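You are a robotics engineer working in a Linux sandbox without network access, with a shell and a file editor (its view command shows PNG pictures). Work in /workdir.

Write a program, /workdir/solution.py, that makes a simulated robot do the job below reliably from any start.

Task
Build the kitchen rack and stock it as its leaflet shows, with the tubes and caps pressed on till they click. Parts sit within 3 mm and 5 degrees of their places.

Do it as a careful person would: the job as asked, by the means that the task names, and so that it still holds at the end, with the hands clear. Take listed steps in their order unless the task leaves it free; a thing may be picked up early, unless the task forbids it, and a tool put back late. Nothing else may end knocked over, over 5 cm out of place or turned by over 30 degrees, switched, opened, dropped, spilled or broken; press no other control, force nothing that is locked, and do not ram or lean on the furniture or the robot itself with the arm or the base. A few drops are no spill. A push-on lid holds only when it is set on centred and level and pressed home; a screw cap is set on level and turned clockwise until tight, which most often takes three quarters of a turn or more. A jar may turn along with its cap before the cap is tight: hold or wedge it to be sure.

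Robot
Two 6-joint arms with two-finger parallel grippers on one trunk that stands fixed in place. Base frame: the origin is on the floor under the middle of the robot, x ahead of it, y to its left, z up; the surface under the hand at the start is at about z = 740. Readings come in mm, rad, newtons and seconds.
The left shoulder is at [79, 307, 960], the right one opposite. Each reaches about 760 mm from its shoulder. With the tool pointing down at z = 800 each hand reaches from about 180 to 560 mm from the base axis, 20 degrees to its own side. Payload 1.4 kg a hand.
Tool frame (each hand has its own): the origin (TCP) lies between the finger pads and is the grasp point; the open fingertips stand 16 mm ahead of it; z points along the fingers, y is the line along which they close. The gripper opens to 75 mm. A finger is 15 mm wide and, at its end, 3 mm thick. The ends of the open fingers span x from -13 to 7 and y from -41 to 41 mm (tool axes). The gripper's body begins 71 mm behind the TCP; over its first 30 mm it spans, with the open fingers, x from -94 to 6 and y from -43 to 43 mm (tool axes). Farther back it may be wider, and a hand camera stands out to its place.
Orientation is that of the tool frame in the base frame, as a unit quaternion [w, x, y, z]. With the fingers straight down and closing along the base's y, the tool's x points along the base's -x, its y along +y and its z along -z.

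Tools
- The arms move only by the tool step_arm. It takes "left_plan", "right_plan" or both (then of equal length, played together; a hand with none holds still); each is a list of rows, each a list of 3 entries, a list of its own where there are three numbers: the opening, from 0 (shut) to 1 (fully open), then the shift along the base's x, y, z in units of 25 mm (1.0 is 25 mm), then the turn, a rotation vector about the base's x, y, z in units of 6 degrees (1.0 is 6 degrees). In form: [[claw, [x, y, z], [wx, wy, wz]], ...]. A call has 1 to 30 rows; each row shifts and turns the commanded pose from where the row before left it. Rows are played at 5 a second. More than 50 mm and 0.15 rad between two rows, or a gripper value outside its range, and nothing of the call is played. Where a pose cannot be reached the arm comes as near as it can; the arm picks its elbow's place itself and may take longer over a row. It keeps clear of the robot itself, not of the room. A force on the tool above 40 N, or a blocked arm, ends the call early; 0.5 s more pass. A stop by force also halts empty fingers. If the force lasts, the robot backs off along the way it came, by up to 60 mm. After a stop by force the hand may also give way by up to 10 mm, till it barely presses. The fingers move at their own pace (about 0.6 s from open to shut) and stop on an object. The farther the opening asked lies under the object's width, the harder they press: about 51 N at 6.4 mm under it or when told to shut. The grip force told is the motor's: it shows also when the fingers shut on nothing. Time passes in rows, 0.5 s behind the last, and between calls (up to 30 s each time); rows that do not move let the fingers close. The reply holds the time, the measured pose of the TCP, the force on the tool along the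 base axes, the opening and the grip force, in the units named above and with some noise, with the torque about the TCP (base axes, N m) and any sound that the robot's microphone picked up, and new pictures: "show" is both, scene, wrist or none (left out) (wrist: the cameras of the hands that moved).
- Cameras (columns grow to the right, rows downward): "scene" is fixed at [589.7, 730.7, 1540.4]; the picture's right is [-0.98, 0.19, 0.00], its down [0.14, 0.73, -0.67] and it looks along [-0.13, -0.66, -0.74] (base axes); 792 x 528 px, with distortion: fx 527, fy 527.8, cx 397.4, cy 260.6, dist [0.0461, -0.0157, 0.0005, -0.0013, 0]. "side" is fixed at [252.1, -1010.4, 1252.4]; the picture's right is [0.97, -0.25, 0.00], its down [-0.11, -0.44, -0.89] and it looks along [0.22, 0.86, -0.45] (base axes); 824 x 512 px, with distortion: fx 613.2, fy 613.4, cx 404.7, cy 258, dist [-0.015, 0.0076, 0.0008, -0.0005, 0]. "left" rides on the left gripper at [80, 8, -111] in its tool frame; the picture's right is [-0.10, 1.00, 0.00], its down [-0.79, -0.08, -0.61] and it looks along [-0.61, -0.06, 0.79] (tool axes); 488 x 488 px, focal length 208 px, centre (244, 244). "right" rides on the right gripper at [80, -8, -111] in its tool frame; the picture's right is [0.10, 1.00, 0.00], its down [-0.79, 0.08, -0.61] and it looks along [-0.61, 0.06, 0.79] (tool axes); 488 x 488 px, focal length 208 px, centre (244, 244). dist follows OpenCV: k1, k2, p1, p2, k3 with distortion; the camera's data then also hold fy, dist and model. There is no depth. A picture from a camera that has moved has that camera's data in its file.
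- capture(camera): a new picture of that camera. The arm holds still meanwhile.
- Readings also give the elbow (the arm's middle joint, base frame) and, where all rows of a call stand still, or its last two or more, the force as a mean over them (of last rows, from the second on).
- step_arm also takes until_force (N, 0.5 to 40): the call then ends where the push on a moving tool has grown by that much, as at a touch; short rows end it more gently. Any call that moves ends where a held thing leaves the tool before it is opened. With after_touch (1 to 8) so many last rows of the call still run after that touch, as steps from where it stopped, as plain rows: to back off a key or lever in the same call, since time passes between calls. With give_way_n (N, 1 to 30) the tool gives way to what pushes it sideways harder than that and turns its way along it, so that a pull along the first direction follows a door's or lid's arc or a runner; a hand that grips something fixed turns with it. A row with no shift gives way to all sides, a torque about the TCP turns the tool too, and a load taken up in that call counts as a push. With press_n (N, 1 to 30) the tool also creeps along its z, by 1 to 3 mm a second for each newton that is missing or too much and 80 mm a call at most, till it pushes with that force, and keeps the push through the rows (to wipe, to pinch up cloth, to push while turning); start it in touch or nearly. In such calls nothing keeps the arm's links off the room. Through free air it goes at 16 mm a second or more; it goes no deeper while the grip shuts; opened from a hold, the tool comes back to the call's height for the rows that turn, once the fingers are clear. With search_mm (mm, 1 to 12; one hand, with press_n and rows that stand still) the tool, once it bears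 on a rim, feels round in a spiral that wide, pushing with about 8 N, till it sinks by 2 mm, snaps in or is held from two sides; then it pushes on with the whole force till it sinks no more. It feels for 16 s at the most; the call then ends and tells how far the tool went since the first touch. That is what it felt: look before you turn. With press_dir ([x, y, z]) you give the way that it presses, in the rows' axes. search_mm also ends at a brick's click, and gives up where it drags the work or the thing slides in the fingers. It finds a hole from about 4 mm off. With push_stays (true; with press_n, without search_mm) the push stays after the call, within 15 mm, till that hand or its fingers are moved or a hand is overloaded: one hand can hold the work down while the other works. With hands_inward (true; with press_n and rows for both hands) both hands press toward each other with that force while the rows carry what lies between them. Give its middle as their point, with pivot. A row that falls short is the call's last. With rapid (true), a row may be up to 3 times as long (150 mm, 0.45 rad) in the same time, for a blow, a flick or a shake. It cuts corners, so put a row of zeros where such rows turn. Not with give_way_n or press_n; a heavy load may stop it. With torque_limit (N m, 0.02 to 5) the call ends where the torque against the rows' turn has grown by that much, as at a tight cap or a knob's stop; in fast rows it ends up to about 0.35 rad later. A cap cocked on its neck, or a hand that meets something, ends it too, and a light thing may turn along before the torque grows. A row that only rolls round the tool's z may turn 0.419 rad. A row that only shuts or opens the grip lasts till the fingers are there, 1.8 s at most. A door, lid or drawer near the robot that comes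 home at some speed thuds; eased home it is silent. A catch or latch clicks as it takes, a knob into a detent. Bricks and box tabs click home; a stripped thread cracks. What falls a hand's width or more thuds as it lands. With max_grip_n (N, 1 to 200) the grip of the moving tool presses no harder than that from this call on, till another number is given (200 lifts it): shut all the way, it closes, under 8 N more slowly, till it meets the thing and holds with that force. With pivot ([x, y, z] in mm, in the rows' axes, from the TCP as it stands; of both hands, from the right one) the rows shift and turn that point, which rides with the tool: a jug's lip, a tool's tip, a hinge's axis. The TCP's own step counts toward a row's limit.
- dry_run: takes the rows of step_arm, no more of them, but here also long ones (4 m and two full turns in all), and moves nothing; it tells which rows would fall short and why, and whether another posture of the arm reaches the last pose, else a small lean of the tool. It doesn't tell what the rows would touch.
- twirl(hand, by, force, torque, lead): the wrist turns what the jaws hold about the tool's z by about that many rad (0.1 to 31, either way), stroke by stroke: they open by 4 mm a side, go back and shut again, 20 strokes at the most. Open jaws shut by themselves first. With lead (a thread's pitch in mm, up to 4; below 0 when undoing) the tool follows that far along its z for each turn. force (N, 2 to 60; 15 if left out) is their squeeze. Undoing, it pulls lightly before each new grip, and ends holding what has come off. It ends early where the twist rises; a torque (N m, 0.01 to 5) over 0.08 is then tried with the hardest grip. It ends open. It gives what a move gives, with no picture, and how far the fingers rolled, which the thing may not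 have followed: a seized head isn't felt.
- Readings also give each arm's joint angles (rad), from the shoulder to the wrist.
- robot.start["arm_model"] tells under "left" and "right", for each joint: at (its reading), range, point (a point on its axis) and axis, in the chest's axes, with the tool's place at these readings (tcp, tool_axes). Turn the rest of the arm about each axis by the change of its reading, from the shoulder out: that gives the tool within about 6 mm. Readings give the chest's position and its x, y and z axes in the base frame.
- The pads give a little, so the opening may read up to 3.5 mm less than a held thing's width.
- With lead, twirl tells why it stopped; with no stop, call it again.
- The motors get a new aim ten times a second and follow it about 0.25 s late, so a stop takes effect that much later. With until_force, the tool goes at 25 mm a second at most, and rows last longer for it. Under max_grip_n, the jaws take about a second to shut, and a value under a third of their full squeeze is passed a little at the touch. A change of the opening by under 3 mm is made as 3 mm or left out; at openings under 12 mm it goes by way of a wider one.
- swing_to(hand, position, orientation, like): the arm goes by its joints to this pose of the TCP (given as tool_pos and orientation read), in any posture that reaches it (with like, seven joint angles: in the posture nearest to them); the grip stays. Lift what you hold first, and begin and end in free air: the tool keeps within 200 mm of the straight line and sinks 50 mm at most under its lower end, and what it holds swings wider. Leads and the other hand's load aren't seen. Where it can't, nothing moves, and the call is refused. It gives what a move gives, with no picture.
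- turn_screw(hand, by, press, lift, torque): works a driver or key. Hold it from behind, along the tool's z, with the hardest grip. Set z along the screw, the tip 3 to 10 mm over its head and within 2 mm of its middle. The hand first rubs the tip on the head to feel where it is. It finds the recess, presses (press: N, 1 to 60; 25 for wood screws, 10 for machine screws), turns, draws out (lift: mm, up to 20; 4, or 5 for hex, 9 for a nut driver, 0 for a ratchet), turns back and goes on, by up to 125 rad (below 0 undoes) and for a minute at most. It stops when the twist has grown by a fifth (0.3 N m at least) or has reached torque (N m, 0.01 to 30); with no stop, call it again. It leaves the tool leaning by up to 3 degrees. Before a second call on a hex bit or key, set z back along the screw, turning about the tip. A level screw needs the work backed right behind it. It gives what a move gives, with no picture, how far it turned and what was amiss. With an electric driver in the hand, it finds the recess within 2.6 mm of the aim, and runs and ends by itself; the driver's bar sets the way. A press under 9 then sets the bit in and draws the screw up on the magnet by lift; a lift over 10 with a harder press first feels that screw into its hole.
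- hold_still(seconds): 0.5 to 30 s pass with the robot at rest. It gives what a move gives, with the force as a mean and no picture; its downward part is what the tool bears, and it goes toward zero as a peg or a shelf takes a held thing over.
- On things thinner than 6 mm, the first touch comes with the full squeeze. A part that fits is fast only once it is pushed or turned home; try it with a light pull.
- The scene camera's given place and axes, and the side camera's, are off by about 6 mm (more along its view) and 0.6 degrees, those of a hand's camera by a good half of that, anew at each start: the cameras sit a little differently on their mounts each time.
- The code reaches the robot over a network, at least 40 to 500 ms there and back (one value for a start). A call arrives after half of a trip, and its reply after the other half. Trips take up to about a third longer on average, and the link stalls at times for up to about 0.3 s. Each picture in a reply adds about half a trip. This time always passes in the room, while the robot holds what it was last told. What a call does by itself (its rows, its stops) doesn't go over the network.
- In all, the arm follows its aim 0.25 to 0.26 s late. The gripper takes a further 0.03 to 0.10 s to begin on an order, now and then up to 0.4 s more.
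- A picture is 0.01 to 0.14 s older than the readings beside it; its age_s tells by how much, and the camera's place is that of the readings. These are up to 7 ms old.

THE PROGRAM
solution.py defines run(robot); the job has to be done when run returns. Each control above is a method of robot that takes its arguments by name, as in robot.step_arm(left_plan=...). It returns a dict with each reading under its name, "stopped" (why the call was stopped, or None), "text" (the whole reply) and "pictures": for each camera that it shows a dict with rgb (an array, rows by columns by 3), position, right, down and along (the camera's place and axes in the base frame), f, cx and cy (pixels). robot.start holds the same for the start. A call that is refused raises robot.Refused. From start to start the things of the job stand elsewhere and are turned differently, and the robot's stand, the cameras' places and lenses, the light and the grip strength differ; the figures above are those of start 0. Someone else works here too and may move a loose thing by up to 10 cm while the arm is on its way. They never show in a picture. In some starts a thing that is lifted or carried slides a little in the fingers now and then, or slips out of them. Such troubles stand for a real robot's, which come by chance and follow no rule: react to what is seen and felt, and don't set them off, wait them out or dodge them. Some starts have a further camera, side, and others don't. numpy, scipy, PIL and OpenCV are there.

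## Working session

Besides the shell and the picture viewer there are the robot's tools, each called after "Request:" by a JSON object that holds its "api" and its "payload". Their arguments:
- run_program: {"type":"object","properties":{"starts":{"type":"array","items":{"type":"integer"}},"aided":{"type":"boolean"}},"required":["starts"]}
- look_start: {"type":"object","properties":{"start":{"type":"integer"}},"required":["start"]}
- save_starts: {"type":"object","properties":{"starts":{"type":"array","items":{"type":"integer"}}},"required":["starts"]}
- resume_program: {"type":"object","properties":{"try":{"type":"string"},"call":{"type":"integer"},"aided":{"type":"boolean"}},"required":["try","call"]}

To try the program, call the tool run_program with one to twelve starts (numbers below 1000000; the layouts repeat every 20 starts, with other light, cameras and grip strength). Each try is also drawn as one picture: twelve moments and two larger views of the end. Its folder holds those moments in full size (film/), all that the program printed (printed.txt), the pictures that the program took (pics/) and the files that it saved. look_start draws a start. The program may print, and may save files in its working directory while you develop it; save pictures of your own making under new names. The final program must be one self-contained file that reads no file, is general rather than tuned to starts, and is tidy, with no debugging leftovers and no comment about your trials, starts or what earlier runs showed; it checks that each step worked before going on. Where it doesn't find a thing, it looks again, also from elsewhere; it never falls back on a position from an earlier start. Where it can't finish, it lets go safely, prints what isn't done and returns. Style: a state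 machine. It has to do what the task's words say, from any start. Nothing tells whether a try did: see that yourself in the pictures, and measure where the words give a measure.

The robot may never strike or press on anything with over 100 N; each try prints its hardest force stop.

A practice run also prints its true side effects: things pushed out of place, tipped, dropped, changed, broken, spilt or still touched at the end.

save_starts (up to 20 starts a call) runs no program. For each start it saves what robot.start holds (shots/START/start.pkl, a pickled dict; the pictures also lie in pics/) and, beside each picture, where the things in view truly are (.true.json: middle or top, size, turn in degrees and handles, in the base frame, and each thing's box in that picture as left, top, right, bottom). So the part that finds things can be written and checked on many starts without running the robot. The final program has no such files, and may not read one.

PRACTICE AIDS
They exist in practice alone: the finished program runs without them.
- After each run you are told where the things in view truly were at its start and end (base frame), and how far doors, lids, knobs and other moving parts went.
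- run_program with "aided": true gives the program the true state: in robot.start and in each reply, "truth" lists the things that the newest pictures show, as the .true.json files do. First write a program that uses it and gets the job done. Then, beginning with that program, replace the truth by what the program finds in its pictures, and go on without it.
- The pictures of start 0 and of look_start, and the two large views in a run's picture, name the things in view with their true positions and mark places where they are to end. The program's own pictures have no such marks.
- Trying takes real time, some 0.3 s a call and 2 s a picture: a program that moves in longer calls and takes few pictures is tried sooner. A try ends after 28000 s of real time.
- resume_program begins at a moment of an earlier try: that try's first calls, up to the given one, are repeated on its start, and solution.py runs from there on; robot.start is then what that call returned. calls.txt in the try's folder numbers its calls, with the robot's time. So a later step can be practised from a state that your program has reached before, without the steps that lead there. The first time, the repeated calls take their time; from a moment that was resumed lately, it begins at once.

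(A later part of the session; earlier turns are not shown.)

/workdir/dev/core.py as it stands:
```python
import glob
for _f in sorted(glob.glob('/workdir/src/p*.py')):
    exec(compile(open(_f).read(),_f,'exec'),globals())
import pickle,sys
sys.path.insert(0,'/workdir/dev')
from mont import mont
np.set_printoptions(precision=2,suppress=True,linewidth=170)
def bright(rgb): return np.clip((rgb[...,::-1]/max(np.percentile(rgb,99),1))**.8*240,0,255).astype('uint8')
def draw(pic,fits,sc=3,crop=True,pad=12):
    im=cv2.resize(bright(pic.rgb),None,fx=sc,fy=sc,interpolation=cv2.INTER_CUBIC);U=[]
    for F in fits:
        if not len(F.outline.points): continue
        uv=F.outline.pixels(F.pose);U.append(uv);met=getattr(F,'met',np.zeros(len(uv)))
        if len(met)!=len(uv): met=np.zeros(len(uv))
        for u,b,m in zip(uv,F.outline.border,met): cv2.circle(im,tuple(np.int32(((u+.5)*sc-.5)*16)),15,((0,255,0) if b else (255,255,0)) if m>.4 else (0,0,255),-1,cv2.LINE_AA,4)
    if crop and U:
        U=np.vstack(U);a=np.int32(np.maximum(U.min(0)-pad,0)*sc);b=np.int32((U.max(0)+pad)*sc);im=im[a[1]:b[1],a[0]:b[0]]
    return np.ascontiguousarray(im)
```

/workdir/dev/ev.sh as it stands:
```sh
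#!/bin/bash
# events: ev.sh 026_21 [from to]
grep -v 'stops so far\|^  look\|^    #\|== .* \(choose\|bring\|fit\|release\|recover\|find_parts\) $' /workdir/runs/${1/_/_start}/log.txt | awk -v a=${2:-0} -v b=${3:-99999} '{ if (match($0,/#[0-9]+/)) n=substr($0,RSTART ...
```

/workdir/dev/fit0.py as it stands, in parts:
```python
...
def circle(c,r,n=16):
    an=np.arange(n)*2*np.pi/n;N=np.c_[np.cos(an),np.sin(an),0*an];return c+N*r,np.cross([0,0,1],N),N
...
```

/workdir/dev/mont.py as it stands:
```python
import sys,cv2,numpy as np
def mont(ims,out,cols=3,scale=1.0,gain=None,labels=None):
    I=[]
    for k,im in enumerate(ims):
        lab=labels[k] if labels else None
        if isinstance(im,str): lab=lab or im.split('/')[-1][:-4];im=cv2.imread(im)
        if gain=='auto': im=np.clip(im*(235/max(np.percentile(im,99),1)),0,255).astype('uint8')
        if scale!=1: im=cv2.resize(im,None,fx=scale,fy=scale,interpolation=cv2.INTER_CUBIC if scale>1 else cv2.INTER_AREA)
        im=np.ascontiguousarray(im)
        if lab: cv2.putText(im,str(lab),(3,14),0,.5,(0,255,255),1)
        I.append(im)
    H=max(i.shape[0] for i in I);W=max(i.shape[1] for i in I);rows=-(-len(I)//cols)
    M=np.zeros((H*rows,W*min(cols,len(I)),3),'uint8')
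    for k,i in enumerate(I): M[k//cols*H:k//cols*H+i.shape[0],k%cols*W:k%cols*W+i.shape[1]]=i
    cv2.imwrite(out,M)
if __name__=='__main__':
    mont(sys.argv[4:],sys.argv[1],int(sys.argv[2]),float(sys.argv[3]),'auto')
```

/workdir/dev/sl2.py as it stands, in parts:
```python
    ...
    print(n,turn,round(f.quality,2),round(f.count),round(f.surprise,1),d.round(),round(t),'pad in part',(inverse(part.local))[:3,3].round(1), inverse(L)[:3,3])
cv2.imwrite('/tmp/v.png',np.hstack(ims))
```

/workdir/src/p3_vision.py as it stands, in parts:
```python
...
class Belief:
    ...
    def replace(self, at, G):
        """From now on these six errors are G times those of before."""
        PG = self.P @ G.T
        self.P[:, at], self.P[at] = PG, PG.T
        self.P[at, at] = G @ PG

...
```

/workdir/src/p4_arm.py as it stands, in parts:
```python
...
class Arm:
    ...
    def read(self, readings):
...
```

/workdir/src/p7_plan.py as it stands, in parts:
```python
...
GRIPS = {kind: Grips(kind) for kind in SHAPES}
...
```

```bash
cd /workdir/dev; export OMP_NUM_THREADS=1; ./ev.sh 036_87 550 770 30 | cut -c1-170; grep -n -A0 -E "#(69|70|71|72|73)[0-9] " ../runs/036_start87/log.txt | cut -c1-200 | head -60
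```

```text
#550 orange shelf right cost -1 from [689 -286 751] to [372 90 925] beige shelf grip 63 open 20/20 sl 123 40
#579 cap left cost -2 from [361 -148 739] to [470 36 944] orange shelf grip 4 open 42/42 sl 41 68
#616 cap left cost -2 from [655 333 739] to [468 149 943] orange shelf grip 5 open 42/42 sl 51 109
#650 cap right cost -0 from [379 -311 739] to [278 30 943] orange shelf grip 4 open 42/42 sl 100 47
#686 cap right cost -0 from [410 -22 739] to [275 146 943] orange shelf grip 7 open 42/42 sl 133 37
#730 yellow box left cost 0 from [603 181 739] to [372 92 929] orange shelf grip 21 open 75/75 sl 17 60
#761 finish 
The rack is built and stocked.
END t 1272 calls 762 cpu 81
480:  look #690 r cap q0.71 n30 s1.1 f0.67 v0.74 [ 0.1  0.2 -0.8][0.  0.1 0. ] 
481:    #692 t1155.4  lead [-2.5  1.7 -0.6] F[-1.6 -0.3  2.5] w22.6 g58.1
482:  look #694 r cap q0.78 n19 s0.9 [-1.3  0.1  0.7][ 0.1 -0.   0. ] 
483:== #694 t1158.4 bring 
484:  look #696 r cap q0.71 n19 s1.3 [ 0.2 -0.2 -0.1][-0.1 -0.2 -0. ]  | orange s q0.72 n43 s1.9 [ 0.2 -1.5 -1.1][-0.1  0.1  0.4] T[-6 -5 -2]y-0t0/0
485:  look #699 r cap q0.67 n19 s0.6 [ 0.5  0.  -0.2][ 0.  -0.2  0. ]  | orange s q0.80 n45 s2.1 [-1.4  1.1  0. ][ 0.1 -0.1  0.1] T[-5 -5 -2]y-0t0/0 | cap q0.79 n10 s0.8 [ 0.1  0.4 -0.3][-0.1 -0.2 -0.
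486:  look #702 r cap q0.67 n19 s0.5 [ 0.2  0.1 -0.1][ 0. -0.  0.] T[  -3 -118  -16]t0/0 | orange s q0.89 n38 s0.9 [ 0.1 -0.5  0.1][-0.  -0.1 -0.1] T[-5 -5 -2]y-0t0/0
487:== #703 t1172.4 fit 
488:    #704 t1173.6 miss [ 0.6  1.1 16.7] [ 0.5 -0.5  0.1] lead [ 1.5  0.7 -3.7] F[2.3 2.2 1.7] w22.6 g58.3
489:    #705 t1174.9 miss [ 0.   2.8 15.1] [ 0.8 -0.  -0. ] lead [ 0.8 -1.7 -5.9] F[ 0.8 -0.1  2.4] w22.6 g58.2
490:    #706 t1176.1 miss [-1.7  3.2 14. ] [1.1 0.5 0.2] lead [  1.5  -4.2 -11. ] F[3.4 1.5 8.2] w22.6 g58.4
491:    #707 t1177.3 miss [-1.3  4.2 11.8] [1.6 0.3 0.2] lead [  2.8  -8.  -18.2] F[ 2.1 -0.9 12.3] w22.6 g57.8
492:    #708 t1178.9 miss [-0.7  5.6 17.4] [2.2 0.3 0.4] lead [-0.9 -1.1 -5.2] F[-4.1 -4.  -1.7] w22.6 g58.3
493:    #709 t1180.3 miss [-1.2  2.1 32.4] [0.9 0.6 0.1] lead [ 0.4 -1.3 -4.8] F[-3.7 -3.8 -1.8] w22.6 g57.8
494:    #710 t1181.2 miss [-1.7  2.  27.4] [-0.   0.1  0.1] lead [ 0.6 -0.8 -6.2] F[-5.1 -6.2 -3.2] w22.6 g57.8
495:    #711 t1182.2 miss [-1.4  1.9 27.3] [-0.1  0.   0. ] lead [ 0.3 -0.8 -6.1] F[-5.2 -5.8 -2.7] w22.6 g57.9
496:  look #711 r cap q0.67 n19 s0.8 [ 0.5  0.1 -0.2][ 0.1 -0.1  0. ]  | orange s q0.83 n44 s0.4 [ 0.5 -0.2  0. ][0.  0.  0.1] T[-6 -5 -2]y-0t0/0
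497:    #712 t1183.3 miss [-4.8 -0.3 18.8] [-1.   0.5  0. ] lead [ 3.1  1.6 -3.1] F[2.2 1.2 0.7] w22.6 g58.5
498:    #713 t1184.2 miss [-2.5  2.9 18.9] [-0.3  0.   0. ] lead [ 2.5  1.9 -3. ] F[2.3 2.  2.1] w22.6 g58.6
499:    #714 t1185.2 miss [-2.   3.6 18. ] [-0.1 -0.1  0. ] lead [ 2.4  1.1 -2.4] F[3.3 4.  2. ] w22.6 g58.5
500:  look #714 r cap NO q0.56 n19 s0.7 [ 0.3  0.1 -0.1][ 0.  -0.1  0. ]  | cap NO q0.70 n22 s3.5 [ 1.5  0.1 -1.4][0.2 5.1 0. ]  | cap q0.70 n24 s2.0 [ 1.8  0.3 -1.4][0.6 6.2 0. ]  | cap NO q0.73 n22 
501:    #715 t1187.3 miss [ 0.3  3.2 14.9] [-0.6 -0.9  0.2] lead [ 0.1  0.7 -0.9] F[4.2 4.9 1.4] w22.6 g58.1
502:    #716 t1188.6 miss [-1.7  3.  16.7] [ 0.1 -0.3  0.2] lead [ 0.3  0.2 -0.6] F[4.9 4.8 1.4] w22.6 g58.1
503:    #717 t1189.8 miss [-0.5  3.  16.4] [ 0.8 -0.2 -0.4] lead [-0.6  0.1 -2.8] F[1.8 1.9 0.5] w22.6 g57.5
504:    #718 t1191.0 miss [-0.6  2.8 14.8] [ 0.4 -0.  -0.4] lead [-0.2 -0.6 -4.5] F[-2.3 -2.2  0.2] w22.6 g58.2
505:    #719 t1192.2 miss [-2.2  3.5 13.7] [ 0.8  0.3 -0. ] lead [ 0.5 -1.6 -9.1] F[-0.4 -2.1  4.8] w22.6 g57.4
506:    #720 t1193.5 miss [-2.3  8.  12.7] [1.9 0.5 1.1] lead [  0.8  -6.6 -16.5] F[-2.3 -5.   8.6] w22.6 g58.2
507:    #721 t1194.7 miss [-1.9 13.2 11. ] [ 3.8 -0.2  1.3] lead [  1.5 -16.3 -25.7] F[ 1.9 -1.8 13.4] w22.6 g57.8
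508:    #723 t1196.2 miss [-3.2 12.1  8.2] [3.3 0.1 1.3] lead [  3.2 -27.8 -38. ] F[ 0.3 -2.3 20.4] w22.6 g58.1
509:    #724 t1197.6 miss [-3.6 11.3  3. ] [2.7 0.4 1.2] lead [  3.2 -37.8 -44.4] F[ 1.  -1.3 24. ] w22.6 g57.5
510:    #725 t1199.1 miss [-3.7  9.3 -0.1] [2.2 0.3 1. ] lead [  3.3 -44.  -49.9] F[ 2.1 -0.3 27.3] w22.6 g58.3
511:   !! #726 t1200.5  snap
512:    #726 t1200.5 miss [ -3.   -2.3 -14.2] [-2.2  0.6 -0.6] lead [  2.3 -41.5 -43.3] F[ 2.2 -0.7 25.9] w22.6 g57.9
513:    #727 t1202.1 miss [-2.3  2.2 -3.7] [-0.5  0.2 -0.2] lead [  1.1  -6.1 -11.8] F[-0.  -3.8  8.1] w22.6 g58.1
514:== #727 t1202.1 release 
515:    #728 t1203.5 miss [-3.  -0.6 -8.2] [-1.4  0.5 -0.5] lead [ 2.4 -3.6 -6.2] F[-2.  -2.2  3.7] w41.7 g0.3
516:  look #730 r orange s q0.88 n29 s1.3 [-0.1  2.1  0.1][ 0.1 -0.3 -0. ] T[-4 -5 -2]y-0t0/0 | cap q0.85 n11 s1.0 [-0.1 -0.1 -0.1][ 0.1 -0.2  0. ] T[-4 -4 -1]t0/0 | cap q0.67 n29 s1.9 [-0.1  0.6  0.8
517:== #730 t1206.2 choose 
518:== #730 t1206.2 take yellow box left cost 0.6 from [603.9 181.8 739.9] to [372.2  92.8 929.9] orange shelf grip 21 at [ 0.  0. 26.] open 75.0/75.0 z [0.07, -0.79, -0.62] -> z [0.79, 0.02, -0.61] x
519:  look #735 l yellow b q0.68 n61 s1.3 f0.40 v0.70 [ 1.2  2.5 -1.1][-0.   0.  -0.5] T[-5 -8  0]y-0t0/0
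520:  look #737 l yellow b q0.59 n70 s1.1 [-0.1  0.3  0.5][ 0.1 -0.1 -0.1] T[-4 -8  0]y-0t0/0 | yellow b NO q0.61 n70 s0.9 f0.64 v0.95 [-0.1  0.3  0.5][-0.  -0.1 -0.1] T[-5 -8  0]y-0t0/0
```

```bash
cd /workdir/dev; cat > pr.py <<'E'
import re,sys,glob,numpy as np,collections
rows=[]
for d in sorted(sum((glob.glob(f'/workdir/runs/{r}_start*') for r in sys.argv[1:]),[])):
    run=d.split('/')[-1].replace('start','');cur=None;st=None
    try: L=open(d+'/log.txt').read().split('\n')
    except: continue
    for l in L:
        if l.startswith('== '):
            st=l.split()[3]
            m=re.match(r'== #(\d+) \S+ take (\w+ tube|cap) (\w+) .* to \[(.*?)\] (base|beige shelf|orange shelf) grip (\d+).*-> z \[(.*?)\]',l)
            if m: cur=dict(run=run,n=int(m[1]),kind=m[2],arm=m[3][0],to=m[4],g=int(m[6]),z=m[7],M=[],looks=0,snap=None,stops=0);rows.append(cur)
            elif st=='take': cur=None
        elif cur and st=='fit':
            m=re.match(r'\s+#(\d+) \S+ miss \[(.*?)\] \[(.*?)\] lead \[(.*?)\] F\[(.*?)\]',l)
            if m: cur['M'].append([int(m[1])]+[float(v) for k in (2,4,5) for v in m[k].split()])
            if 'look #' in l: cur['looks']+=1
            if '!!' in l and 'snap' in l: cur['snap']=len(cur['M'])
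            if '!!' in l and 'force' in l: cur['stops']+=1
S=collections.defaultdict(list)
for r in rows:
    M=np.array(r['M'])
    if not len(M): continue
    lat=np.hypot(M[:,1],M[:,2])[M[:,3]<15].max(initial=0);S[r['kind']].append((lat,r['looks']>0,M[:,3].min()))
    if lat>7 or r['looks'] or r['stops']: print(r['run'],r['n'],r['kind'],r['arm'],'g',r['g'],r['to'],'z',r['z'],f"lat {lat:.0f} looks {r['looks']} calls {len(M)} minz {M[:,3].min():.0f} Fmax {M[:,9].max():.0f} stops {r['stops']}", 'snap' if r['snap'] is not None else 'NOSNAP')
for k,v in S.items(): v=np.array(v);print(k,len(v),'lat pct',np.percentile(v[:,0],(50,75,90,97)).round(1),'retry',v[:,1].sum())
E
python3 pr.py 032 035 036 | cut -c1-170 | grep -v '^035.*looks 1 '
```

```text
032_61 546 cap r g 6 468.7  35.8 945.4 z 0.7, -0.0, -0.71 lat 7 looks 6 calls 45 minz -4 Fmax 19 stops 0 snap
032_61 616 cap l g 4 468.9 150.2 944.1 z 0.41, -0.29, -0.87 lat 8 looks 0 calls 12 minz -12 Fmax 25 stops 0 snap
032_63 821 cap l g 7  282.3 -236.6  944.9 z -0.17, -0.72, -0.67 lat 13 looks 4 calls 41 minz -7 Fmax 33 stops 0 snap
032_64 586 cap r g 5 468.8 -10.2 943.9 z 0.2, 0.59, -0.79 lat 8 looks 0 calls 10 minz -12 Fmax 23 stops 0 snap
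032_67 629 cap r g 7 272.4 149.1 943.5 z -0.36, 0.65, -0.67 lat 10 looks 6 calls 40 minz -8 Fmax 23 stops 0 snap
032_69 554 cap r g 4 456.4   1.  944.4 z 0.43, 0.25, -0.87 lat 9 looks 0 calls 11 minz -13 Fmax 25 stops 0 snap
032_70 651 short tube r g 13  367.1 -178.1  895.9 z 0.02, 0.86, -0.5 lat 6 looks 4 calls 40 minz -8 Fmax 29 stops 0 snap
032_70 877 cap r g 5  478.5 -158.4  945.6 z 0.23, 0.57, -0.79 lat 8 looks 2 calls 38 minz -16 Fmax 40 stops 2 snap
032_70 989 cap l g 5 320.1   0.4 945.4 z 0.02, -0.62, -0.79 lat 11 looks 0 calls 11 minz -11 Fmax 28 stops 0 snap
032_70 1026 cap l g 7  366.8 -187.8  945.4 z 0.02, -0.74, -0.67 lat 7 looks 4 calls 39 minz -5 Fmax 14 stops 0 snap
032_71 644 cap r g 4  399.  -236.   944.8 z 0.47, -0.16, -0.87 lat 8 looks 0 calls 12 minz -11 Fmax 26 stops 0 snap
032_72 425 short tube l g 15 488.7  38.2 895.3 z 0.54, 0.4, -0.74 lat 6 looks 4 calls 35 minz -3 Fmax 15 stops 0 snap
032_72 671 cap r g 4 467.4 -73.9 943.2 z 0.4, 0.3, -0.87 lat 9 looks 0 calls 11 minz -12 Fmax 28 stops 0 snap
032_72 746 cap l g 5 298.6  74.4 943.7 z 0.21, -0.58, -0.79 lat 9 looks 4 calls 27 minz -11 Fmax 41 stops 1 NOSNAP
032_76 403 short tube r g 2 473.9  35.2 894.6 z 0.79, -0.4, -0.46 lat 124 looks 10 calls 123 minz -103 Fmax 26 stops 0 NOSNAP
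032_76 632 short tube r g 14  275.2 -135.4  895.8 z -0.0, 0.77, -0.64 lat 8 looks 6 calls 42 minz 12 Fmax 32 stops 0 NOSNAP
032_76 918 short tube r g 5 290.4 -61.5 897.1 z -0.02, 0.93, -0.38 lat 8 looks 0 calls 12 minz -14 Fmax 24 stops 0 snap
035_83 239 long tube l g 15 399.1 -45.9 803.5 z -0.4, -0.54, -0.74 lat 6 looks 7 calls 68 minz -15 Fmax 39 stops 1 snap
035_83 614 short tube r g 14  401.8 -225.3  896.2 z 0.02, 0.76, -0.65 lat 6 looks 6 calls 53 minz -8 Fmax 38 stops 1 snap
035_83 872 cap r g 7  404.9 -227.   945.  z 0.17, 0.72, -0.67 lat 8 looks 6 calls 56 minz -12 Fmax 38 stops 1 snap
035_85 225 long tube r g 14  399.5 -193.1  803.5 z -0.01, 0.77, -0.64 lat 7 looks 6 calls 52 minz -8 Fmax 38 stops 1 snap
035_85 473 short tube r g 15 398.9  -4.1 895.5 z -0.28, 0.61, -0.74 lat 7 looks 6 calls 51 minz -13 Fmax 32 stops 0 snap
035_85 733 cap r g 4 401.9  -8.2 943.9 z 0.48, 0.15, -0.87 lat 12 looks 6 calls 52 minz -14 Fmax 36 stops 1 snap
035_85 812 cap l g 4 287.3  -8.5 943.8 z -0.1, -0.49, -0.87 lat 7 looks 0 calls 13 minz -10 Fmax 25 stops 0 snap
035_85 877 cap l g 8  288.4 -201.6  944.3 z -0.31, -0.72, -0.62 lat 10 looks 4 calls 39 minz -16 Fmax 28 stops 0 snap
035_86 181 long tube l g 15 466.1  36.6 803.5 z 0.54, 0.39, -0.74 lat 7 looks 6 calls 51 minz -13 Fmax 33 stops 0 snap
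035_86 473 short tube l g 15 457.6 148.6 895.8 z -0.06, -0.67, -0.74 lat 3 looks 3 calls 30 minz -5 Fmax 20 stops 0 snap
035_86 574 short tube r g 13 264.1  36.5 895.2 z -0.45, 0.74, -0.5 lat 9 looks 0 calls 12 minz -9 Fmax 27 stops 0 snap
035_86 673 cap r g 5 457.   41.7 941.6 z 0.18, 0.61, -0.77 lat 12 looks 4 calls 46 minz -15 Fmax 26 stops 0 snap
035_86 828 cap l g 6 258.9 152.  943.7 z 0.23, -0.65, -0.72 lat 7 looks 0 calls 12 minz -8 Fmax 20 stops 0 snap
035_96 206 long tube l g 14 268.3  35.9 803.6 z -0.38, -0.67, -0.64 lat 3 looks 3 calls 30 minz -6 Fmax 27 stops 0 snap
035_96 488 short tube r g 2 462.1  36.2 895.6 z 0.8, -0.37, -0.47 lat 13 looks 9 calls 65 minz -17 Fmax 39 stops 2 snap
035_96 746 short tube r g 13 261.2 -74.  894.6 z -0.08, 0.86, -0.5 lat 17 looks 21 calls 152 minz -17 Fmax 43 stops 18 NOSNAP
036_116 176 long tube l g 0 466.8 -76.9 803.5 z -0.28, -0.84, -0.47 lat 8 looks 4 calls 38 minz -9 Fmax 22 stops 0 snap
036_116 240 long tube l g 0 465.6  41.1 803.5 z 0.71, 0.52, -0.47 lat 13 looks 14 calls 109 minz -20 Fmax 40 stops 9 NOSNAP
036_116 636 short tube r g 2 455.3  35.6 894.7 z 0.79, -0.39, -0.47 lat 13 looks 6 calls 44 minz -6 Fmax 38 stops 1 snap
036_116 978 cap l g 6 259.  -72.2 944.  z -0.23, -0.65, -0.72 lat 8 looks 0 calls 12 minz -12 Fmax 25 stops 0 snap
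036_80 207 long tube l g 0 284.7  34.1 803.5 z -0.18, -0.86, -0.47 lat 8 looks 0 calls 13 minz -9 Fmax 25 stops 0 snap
036_82 520 short tube r g 2 470.5  97.3 894.6 z 0.87, -0.18, -0.47 lat 7 looks 0 calls 11 minz -15 Fmax 27 stops 0 snap
036_82 721 cap r g 6 278.5  95.1 943.9 z -0.22, 0.66, -0.72 lat 10 looks 6 calls 42 minz -3 Fmax 18 stops 0 snap
036_84 552 cap r g 4  469.1 -124.7  944.9 z 0.41, 0.3, -0.86 lat 8 looks 0 calls 12 minz -11 Fmax 25 stops 0 snap
036_84 648 cap r g 6  275.7 -122.6  944.  z -0.21, 0.66, -0.72 lat 7 looks 0 calls 14 minz -9 Fmax 32 stops 0 snap
036_87 686 cap r g 7 275.4 146.7 943.7 z -0.38, 0.64, -0.67 lat 13 looks 2 calls 23 minz -14 Fmax 27 stops 0 snap
036_92 242 long tube r g 0 469.  -59.3 803.5 z 0.7, -0.53, -0.47 lat 12 looks 4 calls 55 minz -17 Fmax 39 stops 2 snap
036_93 473 short tube l g 2 289.8 -44.1 896.  z -0.53, -0.71, -0.47 lat 9 looks 8 calls 71 minz 3 Fmax 28 stops 0 NOSNAP
036_93 814 cap l g 8  280.9 -230.9  944.2 z -0.22, -0.76, -0.62 lat 9 looks 6 calls 44 minz -10 Fmax 22 stops 0 snap
036_97 418 short tube r g 2 276.4 143.7 895.8 z -0.57, 0.67, -0.47 lat 5 looks 2 calls 21 minz -4 Fmax 15 stops 0 snap
long tube 109 lat pct [2.7 4.8 6.3 8.3] retry 12.0
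short tube 109 lat pct [ 2.4  3.8  6.3 11.8] retry 17.0
cap 99 lat pct [ 4.8  6.9  8.8 11.6] retry 16.0
```

```bash
cd /workdir/dev; cat >> pr.py <<'E'
G=collections.defaultdict(list)
for r in rows:
    if r['M'] and r['run'][:3] not in('035',): G[r['kind'][-4:],r['g']].append(r['looks']>0)
print('GR',*[f'{k[0]}{k[1]}:{sum(v)}/{len(v)}' for k,v in sorted(G.items())])
E
python3 pr.py 030 031 032 036 | tail -1; python3 - <<'E'
from core import *
G=GRIPS['long tube']
for i,(p,T) in enumerate(zip(G.points,G.poses)): print(i,p[2],T[:3,2].round(2),T[:3,0].round(2),T[:3,3].round(),G.costs[i].round(1)) if i<19 else 0
E
```

```text
GR cap3:0/1 cap4:5/96 cap5:5/23 cap6:2/17 cap7:6/18 cap8:1/4 tube0:3/48 tube1:0/10 tube2:7/31 tube3:1/1 tube4:0/8 tube5:0/2 tube8:0/11 tube12:0/5 tube13:1/17 tube14:5/84 tube15:6/108
0 0.0 [ 0.88  0.   -0.47] [-0.47  0.   -0.88] [-8.  0.  4.] 0.0
1 18.5 [ 0.88  0.   -0.47] [-0.47  0.   -0.88] [-8.  0. 22.] 0.6
2 28.5 [ 0.88  0.   -0.47] [-0.47  0.   -0.88] [-8.  0. 32.] 1.0
3 0.0 [ 0.93  0.   -0.37] [-0.37  0.   -0.93] [-9.  0.  3.] 0.0
4 18.5 [ 0.93  0.   -0.37] [-0.37  0.   -0.93] [-9.  0. 21.] 0.6
5 28.5 [ 0.93  0.   -0.37] [-0.37  0.   -0.93] [-9.  0. 31.] 1.0
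6 0.0 [ 0.97  0.   -0.26] [-0.26  0.   -0.97] [-9.  0.  1.] 0.0
7 18.5 [ 0.97  0.   -0.26] [-0.26  0.   -0.97] [-9.  0. 20.] 0.6
8 28.5 [ 0.97  0.   -0.26] [-0.26  0.   -0.97] [-9.  0. 30.] 1.0
9 0.0 [ 1.  0. -0.] [-0.  0. -1.] [-8.  0. -1.] 0.0
10 18.5 [ 1.  0. -0.] [-0.  0. -1.] [-8.  0. 18.] 0.6
11 28.5 [ 1.  0. -0.] [-0.  0. -1.] [-8.  0. 28.] 1.0
12 0.0 [0.97 0.   0.26] [ 0.26  0.   -0.97] [-9.  0. -3.] 0.0
13 0.0 [0.87 0.   0.5 ] [ 0.5   0.   -0.87] [-9.  0. -6.] 0.0
14 0.0 [0.77 0.   0.64] [ 0.64  0.   -0.77] [-9.  0. -8.] 0.0
15 0.0 [0.67 0.   0.74] [ 0.74  0.   -0.67] [-8.  0. -9.] 0.0
16 0.0 [0.57 0.   0.82] [ 0.82  0.   -0.57] [ -7.   0. -10.] 0.0
17 -32.5 [0.77 0.   0.64] [ 0.64  0.   -0.77] [ -9.   0. -40.] 4.0
18 -32.5 [0.67 0.   0.74] [ 0.74  0.   -0.67] [ -8.   0. -41.] 4.0
```

```bash
cd /workdir/dev; awk '/^== #240 /,/^== #36[0-9] /' ../runs/036_start116/log.txt | cut -c1-210 | head -75
```

```text
== #240 t552.6 choose 
== #240 t552.6 take long tube left cost -2.5 from [343.3 440.1 750.9] to [465.6  41.1 803.5] base grip 0 at [0. 0. 0.] open 40.0/40.0 z [-0.42, -0.21, -0.88] -> z [0.71, 0.52, -0.47] x [-0.38, -0.28, -0.88] sla
  look #243 l blue box q0.95 n30 s1.9 f0.76 v0.59 [-1.1  2.6 -0.9][ 0.2  0.  -0.3] T[  3 -12   0]y-1t0/0 | cap q0.94 n27 s1.5 f0.87 v1.00 [-0.4 -1.   0.1][-0.  -0.1  0. ] T[  5 -10   0]t0/0 | long tub q0.81 n46
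  look #245 l blue box q0.94 n26 s0.5 f0.78 v0.43 [0.1 0.1 0.3][-0.1 -0.1  0. ] T[  3 -12   0]y-1t0/0 | cap q0.93 n33 s1.1 f0.86 v1.00 [ 0.1 -0.6  0.2][-0. -0. -0.] T[  5 -10   0]t0/0 | long tub q0.76 n47 s0.8 
    #250 t575.1  lead [ 3.3  2.4 -7.9] F[2.  0.5 3. ] w20.6 g53.3
  look #252 l long tub q0.63 n26 s0.8 [-0.8 -0.   0.5][-0.1 -0.2  0. ] T[  9 -10   0]t91/89
== #252 t578.8 bring 
  look #255 l long tub q0.78 n26 s0.6 [-0.2 -0.   0.1][-0.  -0.4 -0. ] T[-2 -8 -1]t178/1 | base q0.92 n39 s1.1 [-0.7 -1.4  1. ][-0.3  0.2 -0.2] T[-3 -6 -2]y-1t0/0 | long tub q0.80 n14 s1.8 [-1.   0.4  0.1][ 0. 
  look #258 l long tub q0.80 n26 s0.6 [-0.4  0.1 -0.1][0.  0.2 0. ] T[-2 -8 -1]t179/1 | base q0.87 n44 s1.6 [-0.7 -0.9 -0.3][ 0.1 -0.  -0.1] T[-3 -6 -2]y-1t0/0 | long tub q0.84 n14 s1.1 [ 0.1 -0.1  0.1][ 0.   0
  look #261 l long tub q0.79 n26 s0.5 [-0.2  0.1 -0. ][0.  0.2 0. ] T[-2 -8  0]t179/0 | base q0.87 n43 s1.1 [-0.2 -0.4 -0.1][-0.   0.1 -0.1] T[-3 -6 -2]y-1t0/0 | long tub q0.85 n16 s0.6 [ 0.2 -0.2  0.1][ 0. -0.
== #262 t599.3 fit 
    #263 t600.9 miss [-0.7  2.3 14.5] [0.7 0.1 0.1] lead [ 3.  -0.1 -5.1] F[-0.6 -0.   3.6] w20.6 g52.7
    #264 t602.4 miss [ 0.6  2.3 14.1] [ 0.8 -0.6  0.1] lead [ 2.4 -2.5 -6.9] F[-1.5  0.8  4.8] w20.6 g52.9
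    #265 t604.1 miss [ 1.9  2.4 14. ] [ 1.5 -1.3  0. ] lead [  0.4  -5.  -11.7] F[-2.5 -0.2  7.5] w20.6 g52.8
    #266 t605.6 miss [ 2.3  1.7 12.5] [ 1.7 -1.  -0.1] lead [ -1.5  -6.7 -18.6] F[-5.7  4.9 10.6] w20.6 g53.7
    #267 t607.2 miss [ 2.8  2.7 10.6] [ 1.7 -1.9 -0. ] lead [ -4.4  -9.7 -26.9] F[-5.4 -1.5 17.5] w20.6 g53.7
    #269 t609.4 miss [3.2 3.2 8.3] [ 1.6 -1.9  0.1] lead [-17.9 -11.  -40.5] F[-5.3  0.8 23.8] w20.6 g53.3
    #270 t611.2 miss [1.8 4.9 4.9] [ 1.8 -1.6  0.1] lead [-26.8 -12.6 -48.7] F[-3.1  0.6 27.3] w20.6 g53.1
    #271 t612.9 miss [0.5 6.2 0.9] [ 2.  -1.5  0.1] lead [-33.2 -13.5 -52.7] F[-1.6 -0.8 28. ] w20.6 g53.1
    #272 t614.6 miss [ 0.2  6.5 -0.7] [ 2.1 -1.   0.2] lead [-41.  -13.7 -58.8] F[-1.4  0.8 31.6] w20.6 g52.9
    #273 t616.4 miss [ 0.9  7.1 -3.1] [ 1.7 -1.2  0.4] lead [-48.4 -13.8 -62.3] F[ 0.7  0.8 34.1] w20.6 g52.9
    #274 t618.1 miss [ 2.1  8.7 -5.9] [ 1.3 -1.5  1.1] lead [-56.5 -14.8 -65.2] F[ 3.6  3.4 34.8] w20.6 g53.0
   ?? #275 stopped in row 4 (left hand): the arm was blocked; the commanded pose is now the measured one
   !! #275 t619.9 stopped in row 4 (left hand): the arm was blocked; the commanded pose is now the measured one 
    #275 t619.9 miss [9.  9.7 3.3] [ 0.9 -4.3  2.2] lead [0. 0. 0.] F[ 6.3  4.4 35.6] w20.6 g52.9
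    #276 t621.8 miss [10.1  7.4  3.2] [ 1.8 -4.3  1. ] lead [-12.  -14.3 -20.3] F[-1.7  5.3 15.8] w20.6 g53.0
    #277 t623.3 miss [10.1  7.   3.6] [ 1.5 -4.2  1. ] lead [-12.1 -13.7 -15.2] F[ 3.1 -0.7 11.6] w20.6 g53.4
    #278 t624.9 miss [9.7 5.6 4.4] [ 0.8 -3.5  0.9] lead [-12.3 -13.3 -10.8] F[3.8 2.6 6.8] w20.6 g52.9
    #279 t626.4 miss [6.1 2.4 0.8] [-0.5 -1.6  0.5] lead [-8.7 -9.7 -3. ] F[ 5.5 -1.7  2.2] w20.6 g52.8
    #280 t627.8 miss [6.1 2.3 0.8] [-0.5 -1.6  0.4] lead [-8.7 -9.6 -3. ] F[ 5.3 -1.3  2.4] w20.6 g52.7
  look #280 l long tub q0.57 n18 s1.8 [ 0.7 -0.1 -0.2][-0.   0.2 -0. ] T[-1 -5  5]t160/2 | base q0.72 n44 s3.4 [-5.9 -4.4 -1.9][-0.3  0.6 -1.4] T[-1 -4 -2]y-1t0/1
    #281 t630.1 miss [-12.3  -4.2  11.9] [-2.5  6.2 -1.1] lead [ 6.5 -2.7 16.1] F[ 0.1 -0.7 -5.7] w20.6 g53.1
    #282 t631.8 miss [-2.1 -0.4 22.9] [-0.9  2.  -0.4] lead [10.2 -1.1 18.5] F[-1.2  0.8 -3.3] w20.6 g53.3
    #283 t633.1 miss [-1.8 -0.6 23.3] [-1.   1.8 -0.4] lead [10.  -1.2 18.3] F[-0.3  0.6 -3.8] w20.6 g53.1
  look #283 l long tub NO q0.59 n25 s2.1 [ 1.1 -0.1  0.1][-0.1  0.3 -0. ] T[-3 -9  2]t157/2 | long tub NO q0.70 n27 s5.3 [-1.1 -0.1  5.5][-0.2  5.7 -0. ] T[-3 -9  2]t157/2 | long tub NO q0.69 n42 s2.9 [-1.1  0.
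    #284 t636.0 miss [ 4.6  1.6 26.9] [-0.1 -0.2 -0.2] lead [ 8.3 -0.8 14.6] F[-1.8  5.7  2. ] w20.6 g53.3
    #285 t637.1 miss [ 2.7  0.8 20.4] [-0.1 -0.3 -0.2] lead [ 8.1  0.1 13.2] F[ 0.2 -0.5  1.9] w20.6 g53.4
    #286 t638.5 miss [ 3.4 -0.3 19.8] [-0.3 -0.5  0.2] lead [ 7.4  1.3 13.7] F[-1.4  6.7  1.9] w20.6 g52.9
  look #286 l long tub q0.90 n43 s0.9 [ 0.4 -0.1 -0.1][-0.1 -0.1 -0.2] T[ -8 -11  -3]t171/1 | base NO q0.81 n58 s6.7 [-10.6  -5.9  -0.1][ 0.6  0.1 -0.3] T[-17  -9  -2]y-4t0/0 | base q0.86 n54 s2.3 [-15.1  -5.7 
    #287 t640.7 miss [ 1.6  4.4 26.7] [0.6 0.3 0.1] lead [ 8.1 -1.2 18.1] F[ 1.9 -5.9 -3.6] w20.6 g53.1
    #288 t641.8 miss [ 2.3  2.3 27.2] [ 0.2 -0.  -0.2] lead [ 8.3 -1.9 16.9] F[ 0.   1.2 -0.9] w20.6 g53.1
    #289 t643.2 miss [ 2.5  1.9 27.5] [ 0.2 -0.1 -0.2] lead [ 8.1 -1.6 16.8] F[-0.1  0.9 -1.3] w20.6 g52.9
  look #289 l long tub q0.92 n43 s0.8 [ 0.1 -0.1 -0.1][-0.1 -0.1 -0.1] T[ -9 -10  -3]t171/0 | base q0.86 n48 s1.6 [-0.4 -1.4  0.3][0.1 0.1 0.3] T[-2 -3 -2]y-2t0/0 | long tub q0.75 n19 s1.6 [-0.7  0.2 -0. ][ 0.1
    #290 t644.7 miss [ 4.6 -1.6 27.3] [-0.6 -0.8 -0.3] lead [ 6.1  1.5 12.3] F[-0.7  6.2  1.2] w20.6 g53.0
    #291 t645.9 miss [ 2.8  1.3 21. ] [ 0.  -0.3  0.1] lead [ 5.6  1.6 10.6] F[-0.5  0.2  2.7] w20.6 g52.8
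    #292 t647.4 miss [ 2.7  1.4 20.8] [ 0.  -0.3  0.1] lead [ 5.7  1.5 10.8] F[0.2 0.9 1.9] w20.6 g53.6
  look #292 l long tub q0.92 n43 s0.6 [ 0.2 -0.1  0. ][-0.1 -0.1 -0.1] T[ -9 -11  -2]t171/0 | base q0.82 n60 s1.3 [-0.2 -0.2 -0.2][ 0.2 -0.1  0.2] T[-2 -3 -2]y-2t0/0 | long tub q0.77 n23 s2.3 [-0.5 -0.2  0.3][ 
    #293 t649.4 miss [ 1.2  3.6 17.6] [0.5 0.1 0. ] lead [ 7.1 -0.7 11. ] F[-0.5  1.   2.1] w20.6 g52.7
    #294 t650.9 miss [ 2.2  2.4 17.3] [ 0.4 -0.1  0. ] lead [ 7.2 -1.1 10.6] F[-1.6  6.3  2.7] w20.6 g53.1
    #295 t652.4 miss [ 2.6  2.4 17. ] [ 0.6 -0.2  0.1] lead [ 7.  -2.1  7.8] F[-2.9  5.8  4.8] w20.6 g52.8
    #296 t654.0 miss [ 3.9  2.7 16.8] [ 0.9 -0.9  0.1] lead [ 5.4 -3.4  3.5] F[-3.3  5.1  6.6] w20.6 g52.7
    #297 t655.5 miss [ 4.2  2.6 15.3] [ 1.2 -1.1  0. ] lead [ 3.9 -4.2 -2.4] F[-4.2  5.1 10.4] w20.6 g53.0
    #298 t657.0 miss [ 4.   2.9 13.8] [ 1.4 -0.8  0. ] lead [  2.3  -5.7 -10.6] F[-4.8  3.1 19.5] w20.6 g53.4
    #299 t659.0 miss [ 3.7  1.1 15.5] [ 2.4 -0.6 -0.2] lead [ 0.5  1.8 -1.7] F[-1.1  4.  12.2] w20.6 g53.2
    #300 t660.8 miss [-6.7  1.6 14.6] [ 0.2  2.4 -0.1] lead [ 4.9 -0.9 14.6] F[ 1.8 -4.1 -3.8] w20.6 g52.8
    #301 t661.9 miss [-5.9 -1.9 22.6] [-0.7  1.7 -0.2] lead [ 8.3 -0.4 17.3] F[ 1.  -5.2 -3.5] w20.6 g52.8
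    #302 t663.2 miss [-6.  -1.9 23.1] [-0.7  1.7 -0.2] lead [ 8.3 -0.6 16.9] F[ 1.6 -5.8 -2.5] w20.6 g52.9
  look #302 l long tub q0.92 n43 s0.5 [ 0.2 -0.1  0. ][-0.  -0.1 -0.1] T[ -9 -11  -3]t168/2 | base q0.90 n56 s1.3 [-0.9 -0.7  0.5][ 0.2 -0.   0.1] T[-1 -2 -2]y-2t0/0 | long tub q0.71 n27 s1.9 [-1.2  0.5  0.1][ 
    #303 t664.7 miss [-2.4 -3.  25. ] [-0.5  0.   0.1] lead [ 8.3  0.4 14.8] F[-1.   5.9  2.1] w20.6 g52.8
    #304 t665.9 miss [-2.7 -1.4 21. ] [-0.3 -0.2  0.1] lead [ 8.3 -0.  12.9] F[-1.4  0.3  1.9] w20.6 g53.1
    #305 t667.2 miss [-2.4 -1.7 20.8] [-0.4 -0.4  0.1] lead [ 8.   0.4 13.1] F[-0.5  0.   2.3] w20.6 g52.8
  look #305 l long tub q0.91 n43 s0.5 [ 0.2 -0.1  0.1][-0.  -0.  -0.1] T[ -9 -11  -2]t170/1 | base q0.84 n63 s1.2 [-0.4 -0.5 -0.2][ 0.2 -0.   0.2] T[-2 -2 -2]y-2t0/0 | long tub q0.74 n27 s1.7 [-0.6 -0.1  0.1][ 
    #306 t669.0 miss [-2.3 -1.8 16.9] [-0.3 -0.2 -0. ] lead [ 7.8  0.6 13.7] F[-1.1  6.3  2.1] w20.6 g52.8
    #307 t670.6 miss [-2.  -2.4 13.5] [ 0.  -0.1 -0.1] lead [ 7.4  1.4 14. ] F[-1.4  5.4  1.7] w20.6 g53.6
    #308 t672.1 miss [-2.4 -1.8 12.7] [ 0.2  0.  -0.1] lead [ 7.3  1.4 13.5] F[0.2 1.5 1.7] w20.6 g52.9
    #309 t673.7 miss [-2.7 -1.6 11.6] [ 0.3  0.1 -0.1] lead [ 7.7  1.2 10.9] F[-0.9  5.8  6.3] w20.6 g53.3
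    #310 t675.3 miss [-2.6 -1.4  9.9] [ 0.7  0.4 -0. ] lead [7.7 0.6 6.1] F[-0.5  4.6 16.2] w20.6 g52.9
    #312 t677.5 miss [-3.9 -1.2  5.7] [ 0.4  1.  -0.2] lead [ -0.6  -1.2 -10.7] F[-0.2  1.3 25.8] w20.6 g53.0
    #313 t679.2 miss [-5.1 -1.3 -0.6] [ 0.6  2.6 -0.3] lead [ -8.7  -3.2 -20.6] F[ 2.4  2.1 28.7] w20.6 g53.5
    #314 t680.9 miss [-6.2  0.5 -8.6] [-0.4  4.3 -0.1] lead [-14.3  -5.7 -23.7] F[ 6.   4.5 30.6] w20.6 g53.4
    #315 t682.6 miss [-6.6  0.6 -9.9] [-0.4  4.5 -0.1] lead [-21.1  -6.9 -33. ] F[ 7.2  1.2 34.9] w20.6 g52.9
   ?? #316 stopped in row 4 (left hand): the force on the tool passed its limit at 40 N (the readings are from after the stop); the commanded pose is now the measured one
   !! #316 t684.3 stopped in row 4 (left hand): the force on the tool passed its limit at 40 N (the readings are from after the stop); the commanded pose is now the measured one 
    #316 t684.3 miss [-2.7 -0.4 -1. ] [-0.7  3.5  0.1] lead [0. 0. 0.] F[ 5.8  5.4 38.6] w20.6 g53.3
   ?? #317 stopped in row 4 (left hand): the force on the tool passed its limit at 49 N (the readings are from after the stop); the commanded pose is now the measured one
```

```bash
cd /workdir/dev; grep -n "PEG\|TUBE_RADIUS\|CAP_" ../src/p2_shapes.py | head -20; cat > pr2.py <<'E'
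exec(open('pr.py').read().split('S=collections')[0])
import cv2
im=np.full((900,1500,3),255,'uint8')
for r in rows:
    M=np.array(r['M'])
    if not len(M): continue
    k=len(M)
    for i in range(1,len(M)):
        if M[i,9]<M[i-1,9]-7 or M[i,3]>M[i-1,3]+3: k=i;break
    M=M[:k];ok=r['looks']==0;col=['long tube','short tube','cap'].index(r['kind'])
    P=np.c_[col*500+20+(M[:,9]-M[0,9]+5)*11,(18-M[:,3])*27]
    cv2.polylines(im,[np.int32(P)],False,(200,200,200) if ok else (0,0,255),1,cv2.LINE_AA)
    if ok:
        for p in P: cv2.circle(im,tuple(np.int32(p)),1,(0,120,0),-1)
    r['Q']=P;r['ok']=ok
for r in rows:
    if 'Q' in r and not r['ok']: cv2.polylines(im,[np.int32(r['Q'])],False,(0,0,255),1,cv2.LINE_AA)
for z in range(-14,18,2): cv2.putText(im,str(z),(0,int((18-z)*27)),0,.4,(0,0,0))
for c in range(3):
    for f in range(0,40,5): cv2.putText(im,str(f),(c*500+20+(f+5)*11,890),0,.4,(0,0,0))
cv2.imwrite('/tmp/v.png',im)
E
python3 pr2.py 030 031 032 036
```

```text
4:PEGS = np.array([[97.0, 57, 0], [-97, 57, 0], [-97, -57, 0], [97, -57, 0]])
5:PEG_RADIUS, PEG_TOP, COLLAR_RADIUS = 7.6, 32.0, 12.0
7:TUBE_RADIUS, TUBE_BORE = 11.0, 8.0
8:CAP_RADIUS, CAP_HEIGHT = 12.0, 21.0
152:    for at in PEGS:
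153:        peg = [(TRAY_RIM, PEG_RADIUS), (PEG_TOP - 3.5, PEG_RADIUS), (PEG_TOP, 5.5)]
155:        creases += [ring(at + Z * TRAY_RIM, COLLAR_RADIUS, 16), ring(at + Z * PEG_TOP, 5.5, 10)]
160:            foot = [(0, PEG_RADIUS), (3.5 - feet, PEG_RADIUS), (-feet, 5.5)]
164:    (a, b), (px, py, _), w = TRAY_HALF, PEGS[0], TRAY_WALL / 2
166:              (px, py, *[COLLAR_RADIUS] * 3, 0, TRAY_RIM), (px, py, *[PEG_RADIUS] * 3, -feet, PEG_TOP)]
175:    profile = [(z, TUBE_RADIUS) for z in ends]
176:    return Shape([column(origin, profile)], STEEL, [ring(Z * z, TUBE_RADIUS, 20) for z in ends],
177:                 [ring(Z * z, TUBE_BORE, 18) for z in ends], [(origin, z, TUBE_RADIUS, 0, TUBE_RADIUS, 8) for z in ends],
178:                 [(0, 0, *[TUBE_RADIUS] * 3, *ends)], lattice([0], [0], np.linspace(ends[0] + 9, ends[1] - 9, 7), TUBE_RADIUS), shiny=True)
183:    origin, profile = np.zeros(3), [(0.2, CAP_RADIUS - 0.15), (CAP_HEIGHT - 0.2, CAP_RADIUS - 0.15)]
185:                 [(origin, *profile[0], *profile[1], 6)], [(0, 0, *[CAP_RADIUS] * 3, 0, CAP_HEIGHT)],
186:                 [(0, 0, CAP_HEIGHT / 2, CAP_RADIUS)])
```

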